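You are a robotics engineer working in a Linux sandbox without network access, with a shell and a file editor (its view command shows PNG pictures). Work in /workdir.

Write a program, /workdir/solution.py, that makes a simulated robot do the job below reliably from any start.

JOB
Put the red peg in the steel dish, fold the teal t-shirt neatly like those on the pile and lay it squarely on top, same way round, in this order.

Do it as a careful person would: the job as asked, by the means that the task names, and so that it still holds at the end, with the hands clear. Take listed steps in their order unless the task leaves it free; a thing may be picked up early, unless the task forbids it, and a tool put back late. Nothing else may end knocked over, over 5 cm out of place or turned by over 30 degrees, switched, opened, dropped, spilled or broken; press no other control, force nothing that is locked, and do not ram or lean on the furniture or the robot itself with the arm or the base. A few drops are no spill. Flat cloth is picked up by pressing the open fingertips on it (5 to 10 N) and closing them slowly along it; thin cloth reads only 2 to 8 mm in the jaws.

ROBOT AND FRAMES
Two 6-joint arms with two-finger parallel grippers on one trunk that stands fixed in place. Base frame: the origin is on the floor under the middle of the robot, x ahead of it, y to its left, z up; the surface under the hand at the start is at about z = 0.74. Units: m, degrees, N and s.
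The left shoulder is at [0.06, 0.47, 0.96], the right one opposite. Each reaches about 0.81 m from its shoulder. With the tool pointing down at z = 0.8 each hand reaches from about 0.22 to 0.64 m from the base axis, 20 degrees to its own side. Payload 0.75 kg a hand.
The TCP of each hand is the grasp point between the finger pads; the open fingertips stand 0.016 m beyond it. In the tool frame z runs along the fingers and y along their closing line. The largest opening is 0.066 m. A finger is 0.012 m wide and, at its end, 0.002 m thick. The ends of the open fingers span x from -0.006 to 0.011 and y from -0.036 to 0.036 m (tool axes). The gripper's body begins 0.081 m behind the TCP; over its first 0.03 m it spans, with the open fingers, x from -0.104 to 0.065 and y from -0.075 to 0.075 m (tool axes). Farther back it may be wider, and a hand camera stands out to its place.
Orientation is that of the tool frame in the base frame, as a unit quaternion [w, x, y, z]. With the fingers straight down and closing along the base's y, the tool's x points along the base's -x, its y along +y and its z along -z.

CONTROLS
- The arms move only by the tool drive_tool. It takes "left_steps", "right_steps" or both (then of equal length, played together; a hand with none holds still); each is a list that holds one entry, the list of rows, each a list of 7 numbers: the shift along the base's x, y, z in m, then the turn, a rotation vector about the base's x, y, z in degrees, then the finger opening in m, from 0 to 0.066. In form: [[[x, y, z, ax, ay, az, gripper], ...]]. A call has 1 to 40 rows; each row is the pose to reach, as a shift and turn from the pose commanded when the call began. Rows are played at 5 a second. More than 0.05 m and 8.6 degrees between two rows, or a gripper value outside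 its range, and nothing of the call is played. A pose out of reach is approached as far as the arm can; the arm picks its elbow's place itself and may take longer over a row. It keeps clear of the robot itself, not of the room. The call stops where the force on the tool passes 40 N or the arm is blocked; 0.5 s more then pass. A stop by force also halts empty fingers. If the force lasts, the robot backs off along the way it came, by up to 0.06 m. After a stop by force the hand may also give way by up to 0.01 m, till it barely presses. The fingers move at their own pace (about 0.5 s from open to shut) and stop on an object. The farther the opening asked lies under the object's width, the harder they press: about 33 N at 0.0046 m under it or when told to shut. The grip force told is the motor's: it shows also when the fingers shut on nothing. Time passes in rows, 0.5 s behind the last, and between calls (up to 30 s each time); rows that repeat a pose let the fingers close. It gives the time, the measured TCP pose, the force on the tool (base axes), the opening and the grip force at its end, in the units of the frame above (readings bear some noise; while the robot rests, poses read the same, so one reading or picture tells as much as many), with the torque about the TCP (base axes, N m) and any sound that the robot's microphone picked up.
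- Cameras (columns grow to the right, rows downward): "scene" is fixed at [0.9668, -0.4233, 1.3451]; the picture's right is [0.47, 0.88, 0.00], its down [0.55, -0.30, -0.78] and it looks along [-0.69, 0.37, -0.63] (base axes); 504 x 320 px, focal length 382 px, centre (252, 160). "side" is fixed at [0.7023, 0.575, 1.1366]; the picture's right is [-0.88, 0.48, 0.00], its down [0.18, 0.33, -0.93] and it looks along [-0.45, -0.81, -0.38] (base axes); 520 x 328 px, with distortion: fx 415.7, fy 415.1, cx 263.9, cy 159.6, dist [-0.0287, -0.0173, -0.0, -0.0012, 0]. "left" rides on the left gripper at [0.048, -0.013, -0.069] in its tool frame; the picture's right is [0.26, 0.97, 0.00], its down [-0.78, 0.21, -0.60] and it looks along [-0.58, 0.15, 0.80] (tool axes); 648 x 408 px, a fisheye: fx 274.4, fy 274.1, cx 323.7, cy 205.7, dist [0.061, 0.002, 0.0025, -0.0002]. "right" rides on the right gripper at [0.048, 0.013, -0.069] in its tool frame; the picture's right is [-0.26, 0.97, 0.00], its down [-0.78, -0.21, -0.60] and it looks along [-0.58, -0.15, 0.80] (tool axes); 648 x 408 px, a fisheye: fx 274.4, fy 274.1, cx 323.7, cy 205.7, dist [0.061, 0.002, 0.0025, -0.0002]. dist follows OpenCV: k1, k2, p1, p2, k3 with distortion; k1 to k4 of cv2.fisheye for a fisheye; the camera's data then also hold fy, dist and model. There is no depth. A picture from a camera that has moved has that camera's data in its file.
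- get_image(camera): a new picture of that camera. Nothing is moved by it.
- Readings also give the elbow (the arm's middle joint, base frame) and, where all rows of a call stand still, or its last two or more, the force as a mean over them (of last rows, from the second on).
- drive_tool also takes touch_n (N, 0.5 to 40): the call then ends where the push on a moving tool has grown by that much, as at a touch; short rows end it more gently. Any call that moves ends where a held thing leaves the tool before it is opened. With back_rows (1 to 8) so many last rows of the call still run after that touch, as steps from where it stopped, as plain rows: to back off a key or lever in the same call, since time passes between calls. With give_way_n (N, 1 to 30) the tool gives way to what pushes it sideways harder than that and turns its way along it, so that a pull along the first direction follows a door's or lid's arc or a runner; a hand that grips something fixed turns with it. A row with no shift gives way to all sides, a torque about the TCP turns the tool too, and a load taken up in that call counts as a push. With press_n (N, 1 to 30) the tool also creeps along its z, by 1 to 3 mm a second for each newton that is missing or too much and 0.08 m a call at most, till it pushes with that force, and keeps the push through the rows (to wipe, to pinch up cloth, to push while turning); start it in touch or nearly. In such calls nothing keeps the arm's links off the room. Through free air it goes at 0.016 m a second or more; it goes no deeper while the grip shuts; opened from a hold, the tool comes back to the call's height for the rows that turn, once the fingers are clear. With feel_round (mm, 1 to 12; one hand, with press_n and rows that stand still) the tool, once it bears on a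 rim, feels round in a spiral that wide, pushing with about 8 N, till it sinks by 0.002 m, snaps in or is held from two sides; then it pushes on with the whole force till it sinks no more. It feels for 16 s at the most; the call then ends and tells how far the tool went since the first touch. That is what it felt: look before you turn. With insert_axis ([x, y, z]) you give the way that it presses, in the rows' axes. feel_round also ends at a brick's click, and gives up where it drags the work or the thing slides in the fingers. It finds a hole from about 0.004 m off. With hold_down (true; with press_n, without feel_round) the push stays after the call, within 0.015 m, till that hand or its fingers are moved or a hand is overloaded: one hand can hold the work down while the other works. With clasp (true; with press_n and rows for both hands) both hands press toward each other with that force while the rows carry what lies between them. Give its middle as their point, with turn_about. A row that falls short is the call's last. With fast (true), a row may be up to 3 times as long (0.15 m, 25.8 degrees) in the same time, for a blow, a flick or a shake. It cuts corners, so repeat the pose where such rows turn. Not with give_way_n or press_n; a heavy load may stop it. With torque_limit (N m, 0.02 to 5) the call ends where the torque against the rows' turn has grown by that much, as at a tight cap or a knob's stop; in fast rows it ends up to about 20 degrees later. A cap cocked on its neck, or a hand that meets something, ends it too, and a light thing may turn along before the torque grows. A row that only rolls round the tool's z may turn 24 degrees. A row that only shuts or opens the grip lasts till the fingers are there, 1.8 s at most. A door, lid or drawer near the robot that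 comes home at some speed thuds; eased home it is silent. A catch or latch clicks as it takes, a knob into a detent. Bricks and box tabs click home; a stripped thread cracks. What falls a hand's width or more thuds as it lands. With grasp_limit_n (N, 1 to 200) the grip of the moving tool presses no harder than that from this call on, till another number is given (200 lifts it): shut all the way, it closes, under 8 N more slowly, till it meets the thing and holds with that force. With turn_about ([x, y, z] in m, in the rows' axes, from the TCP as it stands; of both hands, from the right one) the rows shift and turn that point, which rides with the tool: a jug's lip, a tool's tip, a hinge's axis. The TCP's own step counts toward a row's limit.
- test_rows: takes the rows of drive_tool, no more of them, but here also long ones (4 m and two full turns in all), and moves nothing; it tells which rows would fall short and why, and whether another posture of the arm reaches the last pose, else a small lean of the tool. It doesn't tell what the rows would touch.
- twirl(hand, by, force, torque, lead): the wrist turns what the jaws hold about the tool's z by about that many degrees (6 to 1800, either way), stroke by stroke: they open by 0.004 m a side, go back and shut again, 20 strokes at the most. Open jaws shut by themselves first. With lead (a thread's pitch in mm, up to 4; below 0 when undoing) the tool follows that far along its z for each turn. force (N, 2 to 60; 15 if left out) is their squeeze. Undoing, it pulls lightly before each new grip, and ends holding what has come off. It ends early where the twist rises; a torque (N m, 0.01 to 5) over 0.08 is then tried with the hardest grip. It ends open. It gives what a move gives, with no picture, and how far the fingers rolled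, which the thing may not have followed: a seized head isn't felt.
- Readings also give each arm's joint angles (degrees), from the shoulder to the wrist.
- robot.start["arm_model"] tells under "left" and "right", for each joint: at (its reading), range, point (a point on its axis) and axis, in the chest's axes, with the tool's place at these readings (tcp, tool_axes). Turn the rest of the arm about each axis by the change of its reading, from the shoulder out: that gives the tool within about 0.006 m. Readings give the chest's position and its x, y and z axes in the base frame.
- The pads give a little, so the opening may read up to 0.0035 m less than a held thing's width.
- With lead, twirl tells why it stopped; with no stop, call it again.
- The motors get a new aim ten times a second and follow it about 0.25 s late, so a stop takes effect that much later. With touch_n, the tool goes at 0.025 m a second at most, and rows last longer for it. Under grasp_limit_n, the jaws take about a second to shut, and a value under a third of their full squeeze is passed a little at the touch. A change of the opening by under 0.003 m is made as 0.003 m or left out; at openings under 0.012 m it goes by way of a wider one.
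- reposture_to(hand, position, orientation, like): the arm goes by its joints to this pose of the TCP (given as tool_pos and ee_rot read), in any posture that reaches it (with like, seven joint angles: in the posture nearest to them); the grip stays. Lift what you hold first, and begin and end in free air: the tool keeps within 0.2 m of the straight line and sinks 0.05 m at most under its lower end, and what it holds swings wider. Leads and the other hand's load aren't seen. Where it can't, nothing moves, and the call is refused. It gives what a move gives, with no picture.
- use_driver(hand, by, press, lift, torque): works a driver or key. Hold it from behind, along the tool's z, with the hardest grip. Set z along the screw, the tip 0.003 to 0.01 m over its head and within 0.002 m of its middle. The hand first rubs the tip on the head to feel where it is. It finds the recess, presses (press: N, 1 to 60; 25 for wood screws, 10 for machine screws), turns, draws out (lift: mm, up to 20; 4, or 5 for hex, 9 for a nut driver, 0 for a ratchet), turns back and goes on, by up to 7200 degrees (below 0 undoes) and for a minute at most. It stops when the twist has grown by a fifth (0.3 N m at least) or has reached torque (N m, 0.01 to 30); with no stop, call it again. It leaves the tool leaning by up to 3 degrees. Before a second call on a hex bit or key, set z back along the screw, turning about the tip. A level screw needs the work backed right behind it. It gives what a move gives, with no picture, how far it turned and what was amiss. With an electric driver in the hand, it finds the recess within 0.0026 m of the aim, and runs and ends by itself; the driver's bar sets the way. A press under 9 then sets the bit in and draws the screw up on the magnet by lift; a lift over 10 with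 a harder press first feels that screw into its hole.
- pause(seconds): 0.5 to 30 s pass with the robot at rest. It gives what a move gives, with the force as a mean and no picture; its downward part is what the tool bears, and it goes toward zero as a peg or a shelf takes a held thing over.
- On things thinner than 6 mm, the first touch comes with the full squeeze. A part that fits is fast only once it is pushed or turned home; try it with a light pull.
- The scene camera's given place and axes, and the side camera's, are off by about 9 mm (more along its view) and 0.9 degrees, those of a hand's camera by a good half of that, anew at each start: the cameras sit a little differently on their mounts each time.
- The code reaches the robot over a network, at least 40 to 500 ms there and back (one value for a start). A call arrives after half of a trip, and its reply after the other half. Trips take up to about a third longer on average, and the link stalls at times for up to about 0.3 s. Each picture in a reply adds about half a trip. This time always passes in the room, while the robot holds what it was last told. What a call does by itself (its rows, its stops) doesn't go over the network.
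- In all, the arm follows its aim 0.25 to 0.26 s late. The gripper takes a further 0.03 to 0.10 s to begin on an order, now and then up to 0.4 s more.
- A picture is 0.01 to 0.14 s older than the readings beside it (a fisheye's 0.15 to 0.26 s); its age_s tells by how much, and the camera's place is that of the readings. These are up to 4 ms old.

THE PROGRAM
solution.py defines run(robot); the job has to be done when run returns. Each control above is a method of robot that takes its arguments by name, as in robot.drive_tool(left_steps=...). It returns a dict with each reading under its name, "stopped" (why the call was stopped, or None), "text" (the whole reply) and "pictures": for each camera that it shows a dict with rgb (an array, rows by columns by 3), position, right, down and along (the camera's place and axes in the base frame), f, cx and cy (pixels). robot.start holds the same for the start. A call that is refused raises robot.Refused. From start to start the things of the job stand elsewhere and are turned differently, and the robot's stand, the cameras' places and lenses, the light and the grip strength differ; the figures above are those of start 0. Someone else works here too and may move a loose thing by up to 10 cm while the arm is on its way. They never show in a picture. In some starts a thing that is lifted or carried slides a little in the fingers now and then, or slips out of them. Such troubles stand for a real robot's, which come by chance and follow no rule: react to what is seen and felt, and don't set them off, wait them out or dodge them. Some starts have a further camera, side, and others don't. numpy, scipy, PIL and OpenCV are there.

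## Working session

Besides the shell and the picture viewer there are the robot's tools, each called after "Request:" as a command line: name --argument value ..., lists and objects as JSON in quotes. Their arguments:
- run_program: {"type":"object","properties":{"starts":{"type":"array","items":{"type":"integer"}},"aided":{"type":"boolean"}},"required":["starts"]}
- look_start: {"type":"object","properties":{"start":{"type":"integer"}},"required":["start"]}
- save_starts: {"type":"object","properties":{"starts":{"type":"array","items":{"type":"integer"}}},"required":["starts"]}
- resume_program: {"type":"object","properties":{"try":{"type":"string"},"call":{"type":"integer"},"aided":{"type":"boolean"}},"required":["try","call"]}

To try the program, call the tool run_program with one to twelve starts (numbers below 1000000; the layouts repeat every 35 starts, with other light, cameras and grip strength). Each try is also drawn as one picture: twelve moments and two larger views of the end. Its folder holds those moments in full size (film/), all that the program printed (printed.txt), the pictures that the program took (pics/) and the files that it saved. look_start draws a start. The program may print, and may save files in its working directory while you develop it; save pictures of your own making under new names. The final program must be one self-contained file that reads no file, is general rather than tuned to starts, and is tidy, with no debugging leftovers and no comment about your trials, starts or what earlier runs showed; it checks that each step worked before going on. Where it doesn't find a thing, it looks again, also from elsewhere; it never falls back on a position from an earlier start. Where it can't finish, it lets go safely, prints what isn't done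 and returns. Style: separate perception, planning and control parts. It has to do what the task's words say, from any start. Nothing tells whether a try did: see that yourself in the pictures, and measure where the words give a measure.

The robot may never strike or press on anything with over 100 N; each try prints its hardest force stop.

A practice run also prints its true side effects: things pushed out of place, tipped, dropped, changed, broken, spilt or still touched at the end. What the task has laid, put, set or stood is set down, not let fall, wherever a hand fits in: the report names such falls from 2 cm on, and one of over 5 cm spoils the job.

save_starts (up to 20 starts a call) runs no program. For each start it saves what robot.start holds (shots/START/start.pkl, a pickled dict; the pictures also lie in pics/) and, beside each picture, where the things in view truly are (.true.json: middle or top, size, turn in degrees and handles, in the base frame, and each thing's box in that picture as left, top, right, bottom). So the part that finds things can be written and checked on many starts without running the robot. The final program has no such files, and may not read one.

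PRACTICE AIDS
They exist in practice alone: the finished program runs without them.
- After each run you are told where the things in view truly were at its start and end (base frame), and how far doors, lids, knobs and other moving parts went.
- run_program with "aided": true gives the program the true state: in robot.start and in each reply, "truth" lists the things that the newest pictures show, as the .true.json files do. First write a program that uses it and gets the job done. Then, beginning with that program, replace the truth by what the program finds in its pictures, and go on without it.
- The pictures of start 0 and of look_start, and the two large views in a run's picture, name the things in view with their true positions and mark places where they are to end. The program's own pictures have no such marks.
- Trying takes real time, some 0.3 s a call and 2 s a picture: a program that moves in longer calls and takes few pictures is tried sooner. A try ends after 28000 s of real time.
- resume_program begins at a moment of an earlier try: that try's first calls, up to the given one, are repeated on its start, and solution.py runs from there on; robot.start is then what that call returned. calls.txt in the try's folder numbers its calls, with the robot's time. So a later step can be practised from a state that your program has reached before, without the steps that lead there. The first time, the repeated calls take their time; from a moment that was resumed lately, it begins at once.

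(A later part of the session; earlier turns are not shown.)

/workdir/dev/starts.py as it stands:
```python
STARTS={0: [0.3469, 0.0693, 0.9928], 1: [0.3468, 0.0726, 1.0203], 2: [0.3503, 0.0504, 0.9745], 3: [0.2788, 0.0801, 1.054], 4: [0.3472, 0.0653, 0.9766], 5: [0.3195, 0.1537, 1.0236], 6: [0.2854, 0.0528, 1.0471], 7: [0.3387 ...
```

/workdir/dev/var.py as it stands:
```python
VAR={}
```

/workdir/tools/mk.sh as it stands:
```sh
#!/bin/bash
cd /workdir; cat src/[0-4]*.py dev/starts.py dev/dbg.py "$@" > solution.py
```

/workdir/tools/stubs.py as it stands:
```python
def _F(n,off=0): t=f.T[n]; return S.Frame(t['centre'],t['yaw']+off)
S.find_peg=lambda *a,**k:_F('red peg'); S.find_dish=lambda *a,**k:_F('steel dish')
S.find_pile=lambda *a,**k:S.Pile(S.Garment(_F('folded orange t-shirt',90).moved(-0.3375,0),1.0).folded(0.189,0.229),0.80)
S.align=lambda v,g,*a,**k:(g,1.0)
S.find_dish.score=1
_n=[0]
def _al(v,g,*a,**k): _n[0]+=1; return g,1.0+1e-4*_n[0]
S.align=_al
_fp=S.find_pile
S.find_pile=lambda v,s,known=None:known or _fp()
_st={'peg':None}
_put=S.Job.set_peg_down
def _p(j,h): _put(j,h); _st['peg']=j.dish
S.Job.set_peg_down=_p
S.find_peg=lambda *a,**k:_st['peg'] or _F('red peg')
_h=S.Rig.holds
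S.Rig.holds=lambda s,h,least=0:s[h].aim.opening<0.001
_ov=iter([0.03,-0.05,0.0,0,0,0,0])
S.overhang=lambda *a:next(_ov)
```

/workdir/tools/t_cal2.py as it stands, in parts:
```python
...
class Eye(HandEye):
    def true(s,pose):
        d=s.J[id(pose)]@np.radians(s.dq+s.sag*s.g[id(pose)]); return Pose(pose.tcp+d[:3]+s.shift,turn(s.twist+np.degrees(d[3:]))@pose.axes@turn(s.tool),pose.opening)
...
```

```bash
cd /workdir; sed -n '/== pile/,/== bundle/p' runs/025_start30/log.txt | cut -c1-220; for k in 29 25 27 0; do echo $k; sed -n '/== push/,/== pile/p' runs/025_start$k/log.txt | cut -c1-200 | head -8; done
```

```text
== pile
t=186.9 left tip [0.334 0.253 0.986] err [ 0.  2. -4.] dR [0.1 1.3 0. ] F [ 12.3 -12.1   3.6] w 0.0659
t=189.5 right tip [ 0.366 -0.407  1.063] err [ 1. -0.  3.] dR [1.  0.3 0.6] F [ 1.2  1.2 -8.3] w 0.0659
  pile q 0.52
  THINGS peg ([0.552, -0.305], 92) dish ([0.558, -0.3], 92) pile (([0.349, -0.407], 7), array([0.183, 0.219, 0.801]))
== push
t=193.6 right tip [ 0.356 -0.512  0.858] err [-5.  4. -4.] dR [1.5 2.5 0.1] F [0.5 0.4 5.2] w 0.0659
t=195.0 right tip [ 0.359 -0.515  0.766] err [-3.  2. -1.] dR [0.6 1.2 0.1] F [ 2.7 -0.3  6.4] w 0.0659
t=196.3 right tip [ 0.36  -0.516  0.76 ] err [0. 0. 0.] dR [0. 0. 0.] F [-4.9  1.5 -0.9] w 0.0659
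  !! False stopped in row 3 (right hand): the force on the tool passed its limit at 54 N (the readings are from after the stop); the commanded pose is now the measured one ['stopped in row 3 (right hand): the force on th
t=198.1 right tip [ 0.374 -0.542  0.869] err [ 9. -5.  7.] dR [-1.  -0.9  0.7] F [-0.1  1.2 -9.7] w 0.0659
t=199.5 right tip [ 0.365 -0.535  0.771] err [-0.  2.  4.] dR [ 0.3 -0.6 -0. ] F [ 1.2 -0.8 17.4] w 0.0659
t=200.6 right tip [ 0.366 -0.536  0.77 ] err [0. 0. 0.] dR [0. 0. 0.] F [-5.5  1.5 10.3] w 0.0659
  !! False stopped in row 3 (right hand): the force on the tool passed its limit at 50 N (the readings are from after the stop); the commanded pose is now the measured one ['stopped in row 3 (right hand): the force on th
t=202.4 right tip [ 0.375 -0.561  0.868] err [ 7. -4.  6.] dR [-1.  -1.3  2.8] F [ 0.8  0.9 -9.4] w 0.0659
t=203.8 right tip [ 0.366 -0.555  0.771] err [-2.  2.  4.] dR [ 0.1 -0.6  0.6] F [ 1.8 -2.5 16.4] w 0.0659
t=204.8 right tip [ 0.366 -0.556  0.77 ] err [0. 0. 0.] dR [0. 0. 0.] F [-1.5  1.8  3. ] w 0.0659
  !! False stopped in row 3 (right hand): the force on the tool passed its limit at 52 N (the readings are from after the stop); the commanded pose is now the measured one ['stopped in row 3 (right hand): the force on th
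t=206.4 right tip [ 0.373 -0.563  0.907] err [ 7. -7.  7.] dR [-1.1 -0.8  1.2] F [ 0.2  1.1 -8.3] w 0.0659
== pile
t=207.8 left tip [0.333 0.254 0.987] err [-0.  3. -4.] dR [0.2 1.  0.1] F [ 2.3 -0.8  0.1] w 0.0659
t=211.7 right tip [ 0.367 -0.407  1.062] err [ 5. -0.  1.] dR [-1.9  1.8  0.1] F [-13.4  -4.3  -7.8] w 0.0659
  pile q 0.52
  THINGS peg ([0.552, -0.305], 92) dish ([0.558, -0.3], 92) pile (([0.349, -0.407], 8), array([0.183, 0.219, 0.801]))
== push
t=215.7 right tip [ 0.359 -0.512  0.858] err [-5.  5. -3.] dR [1.2 0.9 0.1] F [-3.   1.9  3.2] w 0.0659
t=217.1 right tip [ 0.36  -0.516  0.767] err [-4.  1.  0.] dR [ 0.6  0.6 -0. ] F [ 4.  -0.8  5.4] w 0.0659
t=218.4 right tip [ 0.361 -0.516  0.757] err [0. 0. 0.] dR [0. 0. 0.] F [-1.1  0.9 -4.1] w 0.0659
  !! False stopped in row 3 (right hand): the force on the tool passed its limit at 51 N (the readings are from after the stop); the commanded pose is now the measured one ['stopped in row 3 (right hand): the force on th
t=220.2 right tip [ 0.377 -0.542  0.872] err [ 9. -5. 10.] dR [-0.8 -1.   0.5] F [ 0.3  1.2 -9.5] w 0.0659
t=221.6 right tip [ 0.366 -0.534  0.771] err [-2.  2.  4.] dR [ 0.3 -0.5 -0.1] F [ 1.  -2.1 12.7] w 0.0659
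t=222.8 right tip [ 0.368 -0.535  0.77 ] err [0. 0. 0.] dR [0. 0. 0.] F [-4.4  1.3 13.7] w 0.0659
  !! False stopped in row 3 (right hand): the force on the tool passed its limit at 57 N (the readings are from after the stop); the commanded pose is now the measured one ['stopped in row 3 (right hand): the force on th
t=224.6 right tip [ 0.376 -0.562  0.87 ] err [ 5. -5.  9.] dR [-0.6 -1.2  3.2] F [ 0.1  1.5 -8.7] w 0.0659
t=226.0 right tip [ 0.369 -0.555  0.77 ] err [-2.  1.  4.] dR [ 0.  -0.6  1. ] F [ 1.6 -3.1 17. ] w 0.0659
t=227.1 right tip [ 0.372 -0.556  0.771] err [0. 0. 0.] dR [0. 0. 0.] F [ 2.5 -0.7  2.4] w 0.0659
  !! False stopped in row 3 (right hand): the force on the tool passed its limit at 50 N (the readings are from after the stop); the commanded pose is now the measured one ['stopped in row 3 (right hand): the force on th
t=228.7 right tip [ 0.377 -0.562  0.907] err [ 5. -6.  6.] dR [-1.2 -0.9  0.8] F [ 0.4  0.  -9. ] w 0.0659
== pile
t=230.1 left tip [0.333 0.253 0.988] err [-0.  2. -3.] dR [0.2 0.6 0.1] F [-2.8  2.5 -3.5] w 0.0659
t=233.9 right tip [ 0.367 -0.408  1.062] err [ 4. -1.  1.] dR [-1.6  1.2  0.5] F [-13.8  -4.1  -7.4] w 0.0659
  pile q 0.49
  THINGS peg ([0.552, -0.305], 92) dish ([0.558, -0.3], 92) pile (([0.349, -0.407], 9), array([0.183, 0.219, 0.801]))
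== push
t=238.0 right tip [ 0.36  -0.513  0.857] err [-6.  4. -4.] dR [1.4 1.5 0.3] F [-2.8  1.   3.1] w 0.0659
t=239.4 right tip [ 0.363 -0.516  0.767] err [-3.  1.  1.] dR [ 0.4  0.5 -0.1] F [ 2.5 -1.1  4.9] w 0.0659
t=240.6 right tip [ 0.365 -0.516  0.743] err [-1.  2.  1.] dR [-0.1  0.2 -0.5] F [ 3.8 -0.1 10.5] w 0.0659
t=242.2 right tip [ 0.358 -0.445  0.745] err [-0. -1.  2.] dR [-0.6 -0.  -0.8] F [11.  -3.3 -8.7] w 0.0659
t=243.8 right tip [ 0.349 -0.368  0.744] err [ 0. -2.  0.] dR [-0.9  0.3 -0.3] F [10.5 -0.9 -9.4] w 0.0659
t=245.4 right tip [ 0.35  -0.288  0.75 ] err [ 8. -1.  7.] dR [-0.1 -1.4 -0.1] F [-9.  -5.3  7.4] w 0.0659
t=246.4 right tip [ 0.341 -0.256  0.744] err [ 3. -1.  0.] dR [-0.6 -0.5 -0.3] F [-8.7 -4.9  7.8] w 0.0659
t=247.2 right tip [ 0.337 -0.265  0.742] err [-2.  0. -1.] dR [-0.4  0.   1.2] F [5.7 6.2 1.2] w 0.0659
t=248.8 right tip [ 0.342 -0.268  0.874] err [ 3. -3.  0.] dR [-0.4  0.1  0.1] F [  0.8   0.4 -10.3] w 0.0659
== pile
t=250.2 left tip [0.333 0.251 0.989] err [-0. -0. -2.] dR [-0.   0.4  0.1] F [ 2.9 -1.  -1.2] w 0.0659
t=254.0 right tip [ 0.339 -0.151  1.062] err [0. 5. 1.] dR [-1.5  0.7  0.2] F [-14.2 -14.8  -9.3] w 0.0659
  pile q 0.7
  THINGS peg ([0.552, -0.305], 92) dish ([0.558, -0.3], 92) pile (([0.325, -0.159], 8), array([0.182, 0.219, 0.801]))
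== bundle
29
== push
t=194.5 right tip [ 0.356 -0.557  0.857] err [-4.  4. -5.] dR [ 1.2  1.8 -0. ] F [-9.9  5.5  1.4] w 0.066
t=195.9 right tip [ 0.356 -0.561  0.765] err [-5.  0. -1.] dR [0.8 1.2 0.3] F [ 1.8 -0.8  5.3] w 0.066
t=197.1 right tip [ 0.359 -0.561  0.741] err [-2. -0. -0.] dR [ 0.1  0.2 -0.3] F [ 2.5 -1.1  7.6] w 0.066
t=198.7 right tip [ 0.352 -0.489  0.741] err [-2. -0. -1.] dR [-0.5  0.1  0.2] F [10.  -5.3 -8.6] w 0.066
t=200.3 right tip [ 0.345 -0.413  0.742] err [-1. -2.  0.] dR [-0.5  0.2 -0.8] F [ 10.6  -2.6 -10.1] w 0.066
t=201.9 right tip [ 0.338 -0.337  0.742] err [-0. -3.  0.] dR [-0.7 -0.1 -0.7] F [ 0.2 -2.  -2.7] w 0.066
t=203.5 right tip [ 0.336 -0.257  0.744] err [ 7. -1.  2.] dR [-0.6 -0.3 -0.7] F [-8.7 -5.1  5.1] w 0.066
25
== push
t=233.3 right tip [ 0.332 -0.478  0.857] err [-6.  6. -4.] dR [1.5 2.  0.5] F [ 3.4 -0.1  6.9] w 0.0655
t=234.9 right tip [ 0.335 -0.484  0.768] err [-3.  0.  1.] dR [0.9 1.  0.3] F [ 4.6 -0.4  6.1] w 0.0655
t=236.4 right tip [ 0.336 -0.484  0.741] err [-3.  1. -1.] dR [ 0.2  0.3 -0.4] F [ 3.  -2.1  5.8] w 0.0655
t=238.3 right tip [ 0.331 -0.418  0.741] err [-2. -2. -1.] dR [-0.6  0.1 -0.2] F [ 9.7 -3.3 -5.9] w 0.0655
t=240.2 right tip [ 0.323 -0.346  0.742] err [-2. -5.  0.] dR [-0.5  0.7 -0.4] F [ 7.7 -1.2 -7.7] w 0.0655
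t=242.1 right tip [ 0.323 -0.268  0.742] err [ 6. -1.  0.] dR [-0.5 -0.3 -0.8] F [-8.5 -6.9  4.6] w 0.0655
t=243.3 right tip [ 0.32  -0.253  0.743] err [ 5. -1.  1.] dR [-0.7 -0.4 -0.6] F [-8.2 -5.1  6.9] w 0.0655
27
== push
t=191.7 right tip [ 0.339 -0.544  0.856] err [-5.  5. -6.] dR [1.6 2.1 0.2] F [-9.7  4.9  1.7] w 0.066
t=193.1 right tip [ 0.34  -0.547  0.767] err [-5.  3. -0.] dR [0.6 1.1 0.2] F [ 4.1 -2.6  5.5] w 0.066
t=194.2 right tip [ 0.342 -0.548  0.742] err [-3.  2.  0.] dR [ 0.2  0.4 -0.1] F [-3.2  0.5  9.9] w 0.0656
t=195.8 right tip [ 0.343 -0.477  0.744] err [ 1. -1.  2.] dR [-0.6 -0.1  0.1] F [11.1 -4.5 -8.3] w 0.066
t=197.4 right tip [ 0.337 -0.4    0.744] err [-1. -2.  2.] dR [-0.6 -0.1 -0.4] F [10.6 -2.1 -8.7] w 0.066
t=199.0 right tip [ 0.343 -0.32   0.749] err [ 9. -1.  7.] dR [-0.4 -1.4 -0.3] F [-8.4 -4.1  5.1] w 0.066
t=200.4 right tip [ 0.337 -0.285  0.743] err [0. 0. 0.] dR [0. 0. 0.] F [ 4.7 -1.3  3.7] w 0.066
0
== push
t=254.7 right tip [ 0.348 -0.536  0.856] err [-5.  6. -6.] dR [1.8 2.7 0.3] F [-9.3  4.1 -0.1] w 0.066
t=256.5 right tip [ 0.349 -0.542  0.767] err [-5.  1.  0.] dR [0.4 0.7 0. ] F [ 5.2 -2.3  5.7] w 0.066
t=258.1 right tip [ 0.35  -0.54   0.741] err [-3.  2. -1.] dR [ 0.4  0.4 -0.2] F [-0.7  1.7  6.4] w 0.066
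t=260.0 right tip [ 0.349 -0.472  0.743] err [ 1. -1.  1.] dR [-0.6 -0.3  0.1] F [10.  -4.3 -9.2] w 0.066
t=262.0 right tip [ 0.342 -0.396  0.745] err [-1. -2.  3.] dR [-0.6  0.2 -0.9] F [13.3 -1.2 -8.6] w 0.066
t=264.2 right tip [ 0.344 -0.316  0.748] err [7. 0. 6.] dR [-0.3 -1.  -0.6] F [-8.5 -4.5  4. ] w 0.066
t=266.0 right tip [ 0.344 -0.258  0.748] err [12. -4.  6.] dR [ 0.2 -1.2 -1.2] F [ -9.1 -12.4  20.7] w 0.066
```

```bash
cd /workdir; python3 - <<'EOF'
import json,glob,numpy as np
for k in range(35):
    T={}
    for f in glob.glob(f'shots/{k}/pics/*.true.json'):
        for t in json.load(open(f))['things']: T[t['name']]=t
    if k==30:
        for n in('red peg box','yellow laundry soap','folded red t-shirt','folded orange t-shirt'): print(T.get(n))
    r=T.get('folded red t-shirt'); d=T['steel dish']
    if r: print(k,r['centre'],r['yaw'],'gap',round(r['centre'][1]-0.0945-(d['centre'][1]-0.255+0.025),3), end=' | ')
EOF
```

```text
0 [0.351, -0.428, 0.75] -89.0 gap 0.057 | 1 [0.362, -0.342, 0.75] -93.0 gap 0.143 | 2 [0.351, -0.409, 0.75] -91.0 gap 0.077 | 3 [0.347, -0.42, 0.75] -90.0 gap 0.066 | 4 [0.298, -0.4, 0.75] -93.0 gap 0.085 | 5 [0.303, -0.361, 0.75] -97.0 gap 0.074 | 6 [0.349, -0.385, 0.75] -88.0 gap 0.1 | 7 [0.306, -0.421, 0.75] -93.0 gap 0.065 | 8 [0.348, -0.418, 0.75] -95.0 gap 0.068 | 9 [0.301, -0.33, 0.75] -97.0 gap 0.105 | 10 [0.311, -0.35, 0.75] -91.0 gap 0.085 | 11 [0.351, -0.407, 0.75] -89.0 gap 0.079 | 12 [0.345, -0.395, 0.75] -91.0 gap 0.09 | 13 [0.356, -0.398, 0.75] -87.0 gap 0.087 | 14 [0.308, -0.423, 0.75] -90.0 gap 0.062 | 15 [0.35, -0.35, 0.75] -89.0 gap 0.085 | 16 [0.36, -0.432, 0.75] -92.0 gap 0.053 | 17 [0.31, -0.402, 0.75] -89.0 gap 0.083 | 18 [0.302, -0.373, 0.75] -90.0 gap 0.112 | 19 [0.345, -0.413, 0.75] -92.0 gap 0.073 | 20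 [0.355, -0.352, 0.75] -98.0 gap 0.133 | 21 [0.358, -0.405, 0.75] -95.0 gap 0.08 | 22 [0.354, -0.353, 0.75] -87.0 gap 0.082 | 23 [0.311, -0.366, 0.75] -93.0 gap 0.069 | 24 [0.349, -0.415, 0.75] -90.0 gap 0.071 | 25 [0.358, -0.379, 0.75] -98.0 gap 0.056 | 26 [0.359, -0.404, 0.75] -90.0 gap 0.081 | 27 [0.347, -0.431, 0.75] -90.0 gap 0.054 | 28 [0.346, -0.404, 0.75] -92.0 gap 0.081 | 29 [0.356, -0.442, 0.75] -91.0 gap 0.043 | None
None
{'name': 'folded red t-shirt', 'centre': [0.356, -0.394, 0.75], 'size': [0.189, 0.229, 0.021], 'yaw': -86.0, 'tilt': 0, 'foot_top_z': [0.738, 0.762], 'box': [-6, 53, 20, 106]}
{'name': 'folded orange t-shirt', 'centre': [0.349, -0.401, 0.792], 'size': [0.189, 0.229, 0.021], 'yaw': -85.0, 'tilt': 0, 'foot_top_z': [0.782, 0.802]}
30 [0.356, -0.394, 0.75] -86.0 gap 0.041 | 31 [0.348, -0.402, 0.75] -92.0 gap 0.083 | 32 [0.359, -0.392, 0.75] -89.0 gap 0.093 | 33 [0.355, -0.419, 0.75] -89.0 gap 0.067 | 34 [0.298, -0.402, 0.75] -94.0 gap 0.083 | 
```

```bash
cd /workdir; tools/mk.sh dev/var.py; python3 tools/dry.py 1
```

```text
Done.
start 1 clock 286
```

Request:
run_program --starts '[36,62,64]' --aided true

```text
start 36: the program ran to its end; ended at 326 s after 207 calls; force stops 0; side effects: none; picture: runs/027_start36/film.png
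truly, at the start (base frame, m): red peg middle [0.264, -0.159, 0.748], turned -177.0 degrees; tee dish top [0.56, -0.35, 0.744], turned -90.0 degrees; teal t-shirt middle [0.465, 0.13, 0.742], its own corners (two of the hem, then the upper outer ends) [[0.257, -0.065, 0.742], [0.214, 0.265, 0.742], [0.547, 0.395, 0.743], [0.611, -0.106, 0.743]], the middle of its top edge [0.666, 0.156, 0.742], 100% lying open; folded orange t-shirt middle [0.358, -0.343, 0.792], turned -92.0 degrees; folded yellow t-shirt middle [0.369, -0.346, 0.771], turned -91.0 degrees; folded red t-shirt middle [0.362, -0.342, 0.75], turned -93.0 degrees; steel dish middle [0.56, -0.35, 0.754], turned -90.0 degrees
truly, at the end (base frame, m): red peg middle [0.556, -0.346, 0.752], turned 88.0 degrees; tee dish top [0.559, -0.35, 0.744], turned -90.0 degrees; teal t-shirt middle [0.352, -0.322, 0.808], its own corners (two of the hem, then the upper outer ends) [[0.464, -0.259, 0.795], [0.435, -0.388, 0.812], [0.394, -0.297, 0.808], [0.412, -0.226, 0.741]], the middle of its top edge [0.458, -0.375, 0.804], 32% lying open; steel dish middle [0.559, -0.35, 0.754], turned -90.0 degrees; folded orange t-shirt middle [0.352, -0.34, 0.792], turned -101.0 degrees; folded yellow t-shirt middle [0.361, -0.349, 0.771], turned -100.0 degrees; folded red t-shirt middle [0.358, -0.34, 0.75], turned -100.0 degrees; green key cap middle [0.37, 0.485, 0.75], turned 180.0 degrees; silver key cap middle [0.295, 0.485, 0.75], turned 180.0 degrees; red peg box middle [0.43, -0.605, 0.755], turned -3.0 degrees; silver key cap middle [0.37, 0.54, 0.75], turned 180.0 degrees; silver key cap middle [0.295, 0.54, 0.75], turned 180.0 degrees; black display block middle [0.465, 0.54, 0.746], turned -90.0 degrees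; purple whitener bottle middle [0.53, -0.71, 0.775], turned -90.0 degrees; silver key cap middle [0.37, 0.595, 0.75], turned 180.0 degrees; red key cap middle [0.295, 0.595, 0.75], turned 180.0 degrees
Done.

start 62: the program ran to its end; ended at 357 s after 228 calls; force stops 5, the hardest at 47 N; side effects: tee pile was pushed out of place; picture: runs/027_start62/film.png
truly, at the start (base frame, m): red peg middle [0.257, -0.21, 0.748], turned -60.0 degrees; tee dish top [0.56, -0.35, 0.744], turned -90.0 degrees; teal t-shirt middle [0.491, 0.108, 0.742], its own corners (two of the hem, then the upper outer ends) [[0.275, -0.078, 0.742], [0.246, 0.254, 0.742], [0.584, 0.37, 0.743], [0.627, -0.133, 0.743]], the middle of its top edge [0.693, 0.126, 0.742], 100% lying open; folded orange t-shirt middle [0.341, -0.435, 0.792], turned -88.0 degrees; folded yellow t-shirt middle [0.354, -0.435, 0.771], turned -87.0 degrees; folded red t-shirt middle [0.347, -0.431, 0.75], turned -90.0 degrees; steel dish middle [0.56, -0.35, 0.754], turned -90.0 degrees; red peg box middle [0.43, -0.605, 0.755], turned -3.0 degrees; yellow laundry soap middle [0.295, -0.605, 0.755], turned 3.0 degrees
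truly, at the end (base frame, m): red peg middle [0.55, -0.342, 0.752], turned -85.0 degrees; tee dish top [0.558, -0.351, 0.744], turned -90.0 degrees; teal t-shirt middle [0.36, -0.391, 0.814], its own corners (two of the hem, then the upper outer ends) [[0.436, -0.307, 0.807], [0.475, -0.461, 0.807], [0.401, -0.35, 0.814], [0.418, -0.434, 0.807]], the middle of its top edge [0.475, -0.369, 0.804], 30% lying open; folded orange t-shirt middle [0.367, -0.395, 0.792], turned -81.0 degrees; folded yellow t-shirt middle [0.38, -0.387, 0.771], turned -80.0 degrees; folded red t-shirt middle [0.371, -0.362, 0.75], turned -80.0 degrees; steel dish middle [0.558, -0.351, 0.754], turned -90.0 degrees; green key cap middle [0.37, 0.485, 0.75], turned 180.0 degrees; silver key cap middle [0.295, 0.485, 0.75], turned 180.0 degrees; yellow laundry soap middle [0.295, -0.605, 0.755], turned 3.0 degrees; red peg box middle [0.43, -0.605, 0.755], turned -3.0 degrees; silver key cap middle [0.37, 0.54, 0.75], turned 180.0 degrees; silver key cap middle [0.295, 0.54, 0.75], turned 180.0 degrees; black display block middle [0.465, 0.54, 0.746], turned -90.0 degrees; silver key cap middle [0.37, 0.595, 0.75], turned 180.0 degrees; red key cap middle [0.295, 0.595, 0.75], turned 180.0 degrees
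truly, parts that move: brown carton left wall turns from 90 (shut) to 0 (open) degrees: 2 at the start, 2 to 2 on the way, 2 at the end; brown carton left bottom flap turns from 90 (shut) to 0 (open) degrees: 0 at the start, 0 to 0 on the way, 0 at the end; brown carton left top flap turns from 90 (shut) to 0 (open) degrees: 0 at the start, 0 to 0 on the way, 0 at the end
Stopped: an arm does not get through.
Not done: put the pile back in its place.

start 64: the program ran to its end; ended at 317 s after 210 calls; force stops 0; side effects: tee pile was pushed out of place; picture: runs/027_start64/film.png
truly, at the start (base frame, m): red peg middle [0.345, -0.155, 0.748], turned 178.0 degrees; tee dish top [0.56, -0.35, 0.744], turned -90.0 degrees; teal t-shirt middle [0.486, 0.114, 0.742], its own corners (two of the hem, then the upper outer ends) [[0.292, -0.095, 0.742], [0.226, 0.232, 0.742], [0.549, 0.384, 0.743], [0.648, -0.111, 0.743]], the middle of its top edge [0.685, 0.154, 0.742], 100% lying open; folded orange t-shirt middle [0.352, -0.445, 0.792], turned -90.0 degrees; folded yellow t-shirt middle [0.365, -0.446, 0.771], turned -89.0 degrees; folded red t-shirt middle [0.356, -0.442, 0.75], turned -91.0 degrees; steel dish middle [0.56, -0.35, 0.754], turned -90.0 degrees
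truly, at the end (base frame, m): red peg middle [0.549, -0.347, 0.752], turned 89.0 degrees; tee dish top [0.56, -0.35, 0.744], turned -90.0 degrees; teal t-shirt middle [0.343, -0.433, 0.815], its own corners (two of the hem, then the upper outer ends) [[0.427, -0.408, 0.807], [0.426, -0.505, 0.811], [0.397, -0.382, 0.817], [0.397, -0.5, 0.816]], the middle of its top edge [0.465, -0.445, 0.803], 28% lying open; steel dish middle [0.56, -0.35, 0.754], turned -90.0 degrees; folded orange t-shirt middle [0.352, -0.434, 0.792], turned -93.0 degrees; folded yellow t-shirt middle [0.363, -0.437, 0.762], turned -92.0 degrees; folded red t-shirt middle [0.361, -0.373, 0.75], turned -95.0 degrees; green key cap middle [0.37, 0.485, 0.75], turned 180.0 degrees; silver key cap middle [0.295, 0.485, 0.75], turned 180.0 degrees; red peg box middle [0.43, -0.605, 0.755], turned -3.0 degrees; silver key cap middle [0.295, 0.54, 0.75], turned 180.0 degrees; black display block middle [0.465, 0.54, 0.746], turned -90.0 degrees; purple whitener bottle middle [0.53, -0.71, 0.775], turned -90.0 degrees; silver key cap middle [0.37, 0.595, 0.75], turned 180.0 degrees; red key cap middle [0.295, 0.595, 0.75], turned 180.0 degrees; yellow laundry soap middle [0.295, -0.605, 0.755], turned 3.0 degrees
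truly, parts that move: brown carton left wall turns from 90 (shut) to 0 (open) degrees: 2 at the start, 2 to 2 on the way, 2 at the end; brown carton left bottom flap turns from 90 (shut) to 0 (open) degrees: 0 at the start, 0 to 0 on the way, 0 at the end; brown carton left top flap turns from 90 (shut) to 0 (open) degrees: 0 at the start, 0 to 0 on the way, 0 at the end
Done.
```

```bash
cd /workdir; for k in 64 62; do echo START $k; sed -n '/== push/,/== bundle/p' runs/027_start$k/log.txt | cut -c1-250; sed -n '/== return/,/== endside/p' runs/027_start$k/log.txt | cut -c1-250; done
```

```text
START 64
== push
t=208.7 right tip [ 0.349 -0.551  0.856] err [-6.  5. -6.] dR [1.4 2.1 0.1] F [-7.1  4.2  3. ] w 0.0657
t=209.9 right tip [ 0.352 -0.553  0.777] err [-3.  3. -0.] dR [0.8 0.8 0.3] F [ 2.5 -1.6  5.1] w 0.0657
t=211.9 right tip [ 0.352 -0.555  0.742] err [-4.  0. -0.] dR [ 0.   0.4 -0.2] F [0.9 0.  4.6] w 0.0657
t=213.5 right tip [ 0.349 -0.487  0.744] err [-0. -2.  2.] dR [-0.5 -0.2  0.1] F [10.2 -5.  -9.9] w 0.0657
t=215.2 right tip [ 0.341 -0.411  0.744] err [-1. -3.  2.] dR [-0.5  0.1 -0.8] F [11.1 -2.9 -9.6] w 0.0657
t=216.8 right tip [ 0.332 -0.335  0.743] err [-1. -4.  1.] dR [-0.7  0.3 -0.5] F [ 1.8 -1.5 -4.2] w 0.0657
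t=218.5 right tip [ 0.331 -0.257  0.743] err [ 5. -2.  0.] dR [-0.7 -0.3 -0.6] F [-8.9 -6.2  4.9] w 0.0657
t=219.3 right tip [ 0.325 -0.263  0.742] err [-1.  1. -0.] dR [-0.2 -0.3  1.7] F [10.6  8.  -5.1] w 0.066
t=220.9 right tip [ 0.331 -0.267  0.874] err [ 5. -2.  2.] dR [-0.2 -0.1 -0.4] F [-1.8  0.1 -9.2] w 0.0657
== pile
t=222.3 left tip [0.334 0.253 0.989] err [ 0.  2. -2.] dR [-0.1  0.6 -0.1] F [11.9 -9.6  2. ] w 0.0657
t=225.8 right tip [ 0.339 -0.151  1.06 ] err [ 0.  5. -1.] dR [-1.4  1.   0.5] F [-13.6 -14.1 -10. ] w 0.0657
  pile q 0.82
  THINGS peg ([0.548, -0.347], 89) dish ([0.558, -0.348], 88) pile (([0.345, -0.157], 3), array([0.179, 0.223, 0.797]))
== bundle
== return
t=272.7 right tip [ 0.359 -0.259  1.04 ] err [-1. -1. -0.] dR [-1.1 -0.8  0.2] F [14.6  9.1  6.8] w 0.0655
t=277.0 left tip [ 0.338 -0.054  0.871] err [-1. -6.  8.] dR [ 1.2  2.2 -1.6] F [-10.8  15.2   2. ] w 0.0658
t=278.2 left tip [ 0.334 -0.043  0.778] err [-5.  5. -0.] dR [ 1.5  1.4 -0.6] F [ 3.1 -3.5  4.8] w 0.0658
t=279.8 left tip [ 0.335 -0.042  0.755] err [0. 0. 0.] dR [0. 0. 0.] F [ 0.9 -2.2 -4.2] w 0.0658
  !! False stopped in row 3 (left hand): the force on the tool changed by as much as was asked; the commanded pose now lies on the row's line, as far along as the tool got ["stopped in row 3 (left hand): the force on the tool changed by as much as wa
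t=281.2 left tip [ 0.345 -0.111  0.761] err [ 3.  0. 18.] dR [-0.8 -0.2 -0.2] F [-10.3  18.9   6.7] w 0.0658
t=282.1 left tip [ 0.343 -0.099  0.75 ] err [2. 2. 7.] dR [-0.3 -0.2  0.1] F [ 11.1 -15.1  -7.9] w 0.0658
t=283.7 left tip [ 0.346 -0.104  0.875] err [ 5. -4.  2.] dR [ 0.2  0.  -0.3] F [-2.4  1.9 -8.4] w 0.0658
t=286.8 left tip [0.332 0.253 0.99 ] err [-2.  2. -1.] dR [ 0.7 -0.6 -0.2] F [10.8 -9.6  0.1] w 0.0658
t=290.2 right tip [ 0.34  -0.101  0.86 ] err [-1.  1. -2.] dR [-1.8  0.2  0.4] F [-11.2 -20.2  -0.6] w 0.0655
t=291.4 right tip [ 0.337 -0.103  0.773] err [-3. -2. -5.] dR [-1.   0.3  0.2] F [3.6 3.8 3.8] w 0.0655
t=293.4 right tip [ 0.338 -0.1    0.75 ] err [0. 0. 0.] dR [0. 0. 0.] F [ 4.9  6.8 -2.1] w 0.0655
  !! False stopped in row 3 (right hand): the force on the tool changed by as much as was asked; the commanded pose now lies on the row's line, as far along as the tool got ["stopped in row 3 (right hand): the force on the tool changed by as much as 
t=295.1 right tip [ 0.346 -0.169  0.76 ] err [ 2.  5. 12.] dR [ 1.2 -0.6  0.5] F [ 9.9 16.9 -3.7] w 0.0655
t=296.7 right tip [ 0.352 -0.249  0.762] err [ 3.  3. 13.] dR [ 0.9 -0.9  0.3] F [ 8.  13.4  0.1] w 0.0655
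t=298.3 right tip [ 0.358 -0.323  0.762] err [ 5.  8. 14.] dR [ 1.7 -1.   1.3] F [ 7.  14.4  8.1] w 0.0655
t=299.1 right tip [ 0.36  -0.338  0.762] err [ 6.  9. 13.] dR [ 1.6 -1.2  1.1] F [ 5.3 14.8 13.7] w 0.0654
t=299.9 right tip [ 0.36  -0.336  0.762] err [ 6.  0. 13.] dR [ 0.4 -0.8 -0.8] F [-10.6 -11.1  25.9] w 0.0654
t=301.5 right tip [ 0.348 -0.336  0.868] err [ -5.   1. -11.] dR [-0.2  1.8 -0.6] F [-1.6 -2.  -8. ] w 0.0655
== end
t=302.9 left tip [0.332 0.254 0.99 ] err [-2.  3. -0.] dR [ 0.4 -0.4  0. ] F [-7.9  5.4 -4.3] w 0.0658
t=306.8 right tip [ 0.372 -0.447  1.059] err [ 4. -1. -2.] dR [ 1.3  1.7 -0.4] F [-12.6   0.   -7.1] w 0.0655
  truth {'centre': [0.343, -0.433, 0.815], 'top_z': 0.837, 'own_corners': [[0.427, -0.408, 0.807], [0.426, -0.505, 0.811], [0.397, -0.382, 0.817], [0.397, -0.5, 0.816]], 'lies_open': 0.28, 'neck': [0.465, -0.445, 0.803]}
  pile q 0.97
  THINGS peg ([0.548, -0.347], 89) dish ([0.558, -0.348], 88) pile (([0.367, -0.435], -7), array([0.179, 0.223, 0.812]))
== endside
START 62
== push
t=257.9 right tip [ 0.341 -0.538  0.857] err [-6.  5. -5.] dR [ 1.8  2.3 -0.2] F [-10.7   4.9   2.1] w 0.0656
t=259.2 right tip [ 0.343 -0.542  0.777] err [-4.  2.  0.] dR [0.6 0.8 0.2] F [ 3.8 -1.1  5.6] w 0.0656
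t=261.6 right tip [ 0.344 -0.543  0.744] err [0. 0. 0.] dR [0. 0. 0.] F [-5.1  2.4  0.9] w 0.0656
  !! False stopped in row 3 (right hand): the force on the tool changed by as much as was asked; the commanded pose now lies on the row's line, as far along as the tool got ["stopped in row 3 (right hand): the force on the tool changed by as much as 
t=263.2 right tip [ 0.347 -0.472  0.751] err [ 3. -0.  6.] dR [-0.5 -0.4  0.2] F [11.1 -5.1 -8.6] w 0.0656
t=264.9 right tip [ 0.34  -0.395  0.75 ] err [ 2. -2.  6.] dR [-0.6 -0.3 -0.3] F [11.4 -3.1 -8.9] w 0.0656
t=266.5 right tip [ 0.345 -0.315  0.753] err [12. -0.  9.] dR [-0.3 -1.7 -0.6] F [-8.1 -3.5  6.5] w 0.0656
t=268.0 right tip [ 0.33  -0.254  0.745] err [ 1. -1.  0.] dR [-0.8 -0.1 -0.5] F [-7.8 -5.7  6. ] w 0.0656
t=268.9 right tip [ 0.327 -0.261  0.745] err [-2.  2.  0.] dR [-0.2  0.1  1.7] F [11.2 10.5 -2.3] w 0.0659
t=270.5 right tip [ 0.333 -0.268  0.877] err [ 4. -5.  2.] dR [-0.3  0.  -0.4] F [ -0.5   0.4 -10.5] w 0.0656
== pile
t=272.0 left tip [0.333 0.254 0.988] err [-0.  3. -3.] dR [-0.1  1.1 -0. ] F [-0.1  0.5 -2.6] w 0.0659
t=275.8 right tip [ 0.339 -0.149  1.059] err [ 0.  7. -2.] dR [-1.3  1.   0.6] F [-14.8 -14.9 -11.1] w 0.0656
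  pile q 0.83
  THINGS peg ([0.543, -0.344], -85) dish ([0.55, -0.35], 92) pile (([0.322, -0.152], 5), array([0.175, 0.221, 0.802]))
== bundle
== return
t=324.5 right tip [ 0.338 -0.255  1.041] err [ 1. -3.  1.] dR [-0.9 -0.7  0.3] F [14.5 10.   6.2] w 0.0659
t=328.7 left tip [ 0.313 -0.048  0.871] err [ 1. -4.  8.] dR [ 1.6  2.1 -1.1] F [-7.7 13.1  3.2] w 0.0659
t=330.1 left tip [ 0.307 -0.041  0.775] err [-5.  3. -3.] dR [ 1.5  1.3 -0.5] F [ 0.3 -1.8  5.9] w 0.0659
t=332.0 left tip [ 0.31  -0.041  0.745] err [0. 0. 0.] dR [0. 0. 0.] F [ 3.9 -6.  -6.6] w 0.0659
  !! False stopped in row 3 (left hand): the force on the tool changed by as much as was asked; the commanded pose now lies on the row's line, as far along as the tool got ["stopped in row 3 (left hand): the force on the tool changed by as much as wa
t=333.7 left tip [ 0.319 -0.113  0.764] err [ 1.  0. 19.] dR [-0.6 -0.1 -0.3] F [-7.7 17.4  9. ] w 0.0659
t=334.5 left tip [ 0.318 -0.103  0.756] err [ 1. -0. 11.] dR [-0.6  0.2  0.6] F [  7.  -13.9  -6.7] w 0.0659
t=336.2 left tip [ 0.321 -0.105  0.875] err [ 4. -3. -0.] dR [ 0.4 -0.1 -0.2] F [ 0.5 -0.5 -7.8] w 0.0659
t=339.3 left tip [0.331 0.252 0.988] err [-3.  1. -3.] dR [ 0.6  0.2 -0.4] F [ 5.3 -6.4 -3.3] w 0.0659
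t=342.7 right tip [ 0.319 -0.102  0.86 ] err [ 1.  1. -2.] dR [-1.7 -0.1  0.2] F [-10.8 -20.4   0.3] w 0.0659
t=344.0 right tip [ 0.316 -0.105  0.772] err [-1. -2. -5.] dR [-0.9  0.   0.5] F [2.5 5.4 4.3] w 0.0659
t=345.7 right tip [ 0.316 -0.106  0.757] err [0. 0. 0.] dR [0. 0. 0.] F [-2.3 -5.6  0.1] w 0.0659
  !! False stopped in row 3 (right hand): the force on the tool changed by as much as was asked; the commanded pose now lies on the row's line, as far along as the tool got ["stopped in row 3 (right hand): the force on the tool changed by as much as 
t=347.4 right tip [ 0.326 -0.178  0.761] err [ 0.  9. 19.] dR [ 2.3 -0.9  0.5] F [ 6.7 18.6  0.9] w 0.0659
t=349.2 right tip [ 0.336 -0.25   0.763] err [ 2. 12. 20.] dR [ 2.6 -1.2  1.1] F [ 4.6 20.8 18.4] w 0.0659
t=350.4 right tip [ 0.337 -0.263  0.764] err [0. 0. 0.] dR [0. 0. 0.] F [-6.9 -9.8  2. ] w 0.0659
  !! False stopped in row 3 (right hand): the force on the tool passed its limit at 40 N (the readings are from after the stop); the commanded pose is now the measured one ['stopped in row 3 (right hand): the force on the tool passed its limit at 40 
t=351.5 right tip [ 0.337 -0.265  0.762] err [0. 0. 0.] dR [0. 0. 0.] F [-7.4 -9.5  1.9] w 0.0659
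  !! False stopped in row 3 (right hand): the force on the tool passed its limit at 47 N (the readings are from after the stop); the commanded pose is now the measured one ['stopped in row 3 (right hand): the force on the tool passed its limit at 47 
t=352.7 right tip [ 0.339 -0.266  0.762] err [0. 0. 0.] dR [0. 0. 0.] F [-0.1 -0.7  4.2] w 0.0659
  !! False stopped in row 3 (right hand): the force on the tool passed its limit at 46 N (the readings are from after the stop); the commanded pose is now the measured one ['stopped in row 3 (right hand): the force on the tool passed its limit at 46 
t=353.9 right tip [ 0.339 -0.271  0.762] err [0. 0. 0.] dR [0. 0. 0.] F [-3.7 -4.3  2.5] w 0.0659
  !! False stopped in row 3 (right hand): the force on the tool passed its limit at 40 N (the readings are from after the stop); the commanded pose is now the measured one ['stopped in row 3 (right hand): the force on the tool passed its limit at 40 
t=355.2 right tip [ 0.342 -0.287  0.762] err [0. 0. 0.] dR [0. 0. 0.] F [-0.8 -0.6  2.4] w 0.0659
  !! False stopped in row 3 (right hand): the force on the tool passed its limit at 45 N (the readings are from after the stop); the commanded pose is now the measured one ['stopped in row 3 (right hand): the force on the tool passed its limit at 45 
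t=356.7 right tip [ 0.341 -0.281  0.894] err [-1.  6. -6.] dR [-0.2  0.8 -1.5] F [-0.3 -1.1 -8.3] w 0.0659
```

```bash
cd /workdir; grep -E "==|SHIRT|MISSED|SLIPPED|LAND|OVERHANG|OFF|!!|grips|local|middle|THINGS" runs/027_start36/log.txt | cut -c1-230 | sed -n '/== near/,$p' | grep -v truth; cat tools/result.py | head -30; cat tools/strip.py | head -20
```

```text
== near
== near hover
  local left [ 5. -4.] 1.0
  local right [5. 0.] 1.0
== near pinch
== near
  SHIRT [ 0.427 -0.104] 79.3 {'left': [0.075, 0.08]} q 0.9
== slide2
== slid
  SHIRT [ 0.324 -0.112] 90.4 {'left': [0.078, 0.076]} q 0.99
== far
== far hover
  local left [4. 3.] 1.0
  local right [4. 0.] 1.0
== far pinch
== far
  SHIRT [ 0.33  -0.113] 91.5 {'left': [0.074, 0.072], 'right': [-0.078, -0.097]} q 0.91
== slide3
== strip
  SHIRT [ 0.38  -0.086] 55.7 {'left': [0.082, 0.093], 'right': [-0.068, -0.078]} q 0.85
== half
== half hover
  local left [ 6. -2.] 1.0
  local right [8. 2.] 1.0
== half pinch
== half lifted
  SHIRT [ 0.226 -0.355] 59.0 {'left': [0.075, 0.085], 'right': [-0.075, -0.086]} q 1.0
== half landed
  LAND [array([0.379, 0.062]), array([ 0.368, -0.066])] slant [-4, 11]
== half
  SHIRT [ 0.233 -0.36 ] 58.9 {'left': [0.09, 0.093], 'right': [-0.038, -0.091], 'waist': [0.232, 0.244]} q 0.76
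  middle [ 0.399 -0.058]
== slide4
== turned
  SHIRT [ 0.45  -0.305] 103.1 {'left': [0.08, 0.092], 'right': [-0.056, -0.083], 'waist': [0.231, 0.239]} q 0.7
  middle [0.364 0.027]
== slide4
== turned
  SHIRT [ 0.623 -0.047] 151.2 {'left': [0.083, 0.085], 'right': [-0.06, -0.089], 'waist': [0.233, 0.237]} q 0.9
  middle [0.32  0.114]
== pile
  THINGS peg ([0.555, -0.349], 88) dish ([0.56, -0.35], 88) pile (([0.36, -0.345], -1), array([0.178, 0.223, 0.797]))
== push
== pile
  THINGS peg ([0.555, -0.349], 88) dish ([0.56, -0.35], 88) pile (([0.355, -0.159], -1), array([0.178, 0.223, 0.796]))
== bundle
  SHIRT [ 0.625 -0.041] 151.9 {'left': [0.08, 0.082], 'right': [-0.053, -0.091], 'waist': [0.233, 0.235]} q 0.86
== bundle hover
  local left [ 4. -3.] 1.0
  local right [-3. -6.] 1.0
== bundle pinch
  grips [array([ 0.261, -0.042]), array([0.275, 0.06 ])] aside 0.006 length 0.178
== hanging
== over
== laying
  OVERHANG 0.021 skew -1.0
== over
== laying
  OVERHANG 0.011 skew 5.2
== on pile
  SHIRT [ 0.029 -0.126] -7.3 {'left': [0.086, 0.136], 'right': [-0.084, -0.087], 'waist': [0.224, 0.21]} q 0.77
  OFF [0.008 0.003] -6 size 0.196 0.234
== return
  !! False stopped in row 2 (left hand): the force on the tool changed by as much as was asked; the commanded pose now lies on the row's line, as far along as the tool got ["stopped in row 2 (left hand): the force on the tool chan
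  !! False stopped in row 3 (right hand): the force on the tool changed by as much as was asked; the commanded pose now lies on the row's line, as far along as the tool got ["stopped in row 3 (right hand): the force on the tool ch
== end
  THINGS peg ([0.555, -0.349], 88) dish ([0.56, -0.35], 88) pile (([0.364, -0.348], -17), array([0.178, 0.223, 0.811]))
== endside
== peg check
  THINGS peg ([0.555, -0.349], 88) dish ([0.561, -0.35], 88) pile (([0.364, -0.348], -17), array([0.178, 0.223, 0.811]))
import sys,pickle,re; sys.path.insert(0,'tools')
from geo import *; from montage import montage
from strip import fuse
# result.py run starts cols scale tag [pilefile]: top view in the top plate's true frame (from END lines or viz/piles.txt)
run,starts,cols,scale,tag=sys.argv[1],sys.argv[2].split(','),int(sys.argv[3]),float(sys.argv[4]),sys.argv[5]
ims=[];labs=[]
for s in starts:
    A=pickle.load(open(f'runs/{run}_start{s}/pics.pkl','rb')); L=open(f'runs/{run}_start{s}/log.txt').read().split('\n')
    E={(d:=eval(l[6:]))['name']:d for l in L if l.startswith('  END')}
    if 'folded orange t-shirt' in E: o=E['folded orange t-shirt']; c=np.array(o['centre'][:2]); a=np.radians(o['yaw']+90)
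    else:
        m=[re.search(r'pile \(\(\[(.*?)\], (\S+)\)',l) for l in L if 'THINGS' in l][-1]; c=np.array(eval(m[1])); a=np.radians(float(m[2]))
    S,T=np.meshgrid(np.arange(.16,-.16,-.001),np.arange(.15,-.15,-.001),indexing='ij')
    P=np.stack([c[0]+S*np.cos(a)-T*np.sin(a),c[1]+S*np.sin(a)+T*np.cos(a),np.full_like(S,0.815)],-1)
    ps=[p for tg,k,p in A if tg==tag and k!='scene']
    if not ps: continue
    im=fuse(ps[-1:],P); im=np.clip(im*(150/np.percentile(im[80:240,80:220,1],60)),0,255).astype(np.uint8)
    for tt in(-0.0945,0.0945): im[46:275:3,int((.15-tt)*1000)]=(0,0,255)
    for ss in(-0.1145,0.1145): im[int((.16-ss)*1000),55:245:3]=(0,0,255)
    ims.append(im); labs.append(s+' '+re.sub(r"[{}' ]|0(?=\.)",'',L[0]))
cv2.imwrite('viz/m1.png',montage(ims,cols,scale,labs))
import sys,pickle,re; sys.path.insert(0,'tools')
from geo import *; from montage import montage
# strip.py run starts cols scale s0,s1,t,z tag...  top view in the shirt's own frame (last SHIRT line of that tag)
def fuse(ps,P):
    best=np.zeros(P.shape[:2]); out=np.zeros((*P.shape[:2],3),np.uint8)
    for p in ps:
        uv=project(p,P).astype(np.float32); clear=np.unpackbits(p['clear'])[:408*648].reshape(408,648)
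        d=P-p['position']; w=cv2.remap(clear,uv[...,0],uv[...,1],cv2.INTER_NEAREST)*abs(d[...,2])/np.linalg.norm(d,axis=-1)**2
        im=cv2.remap(p['rgb'],uv[...,0],uv[...,1],cv2.INTER_CUBIC); m=w>best; out[m]=im[m]; best[m]=w[m]
    return out[:,:,::-1].copy()
def frame(run,s,tag):
    L=open(f'runs/{run}_start{s}/log.txt').read().split('\n'); i=L.index('== '+tag)
    l=next(x for x in L[i:] if 'SHIRT' in x); m=re.match(r'\s*SHIRT \[(.*?)\] (\S+) (\{.*\})',l)
    return np.array(m[1].split(),float),np.radians(float(m[2])),eval(m[3])
if __name__=='__main__':
    run,starts,cols,scale=sys.argv[1],sys.argv[2].split(','),int(sys.argv[3]),float(sys.argv[4]); s0,s1,t,z=map(float,sys.argv[5].split(','))
    ims=[];labs=[]
    for s in starts:
        A=pickle.load(open(f'runs/{run}_start{s}/pics.pkl','rb'))
        for tag in sys.argv[6:]:
```

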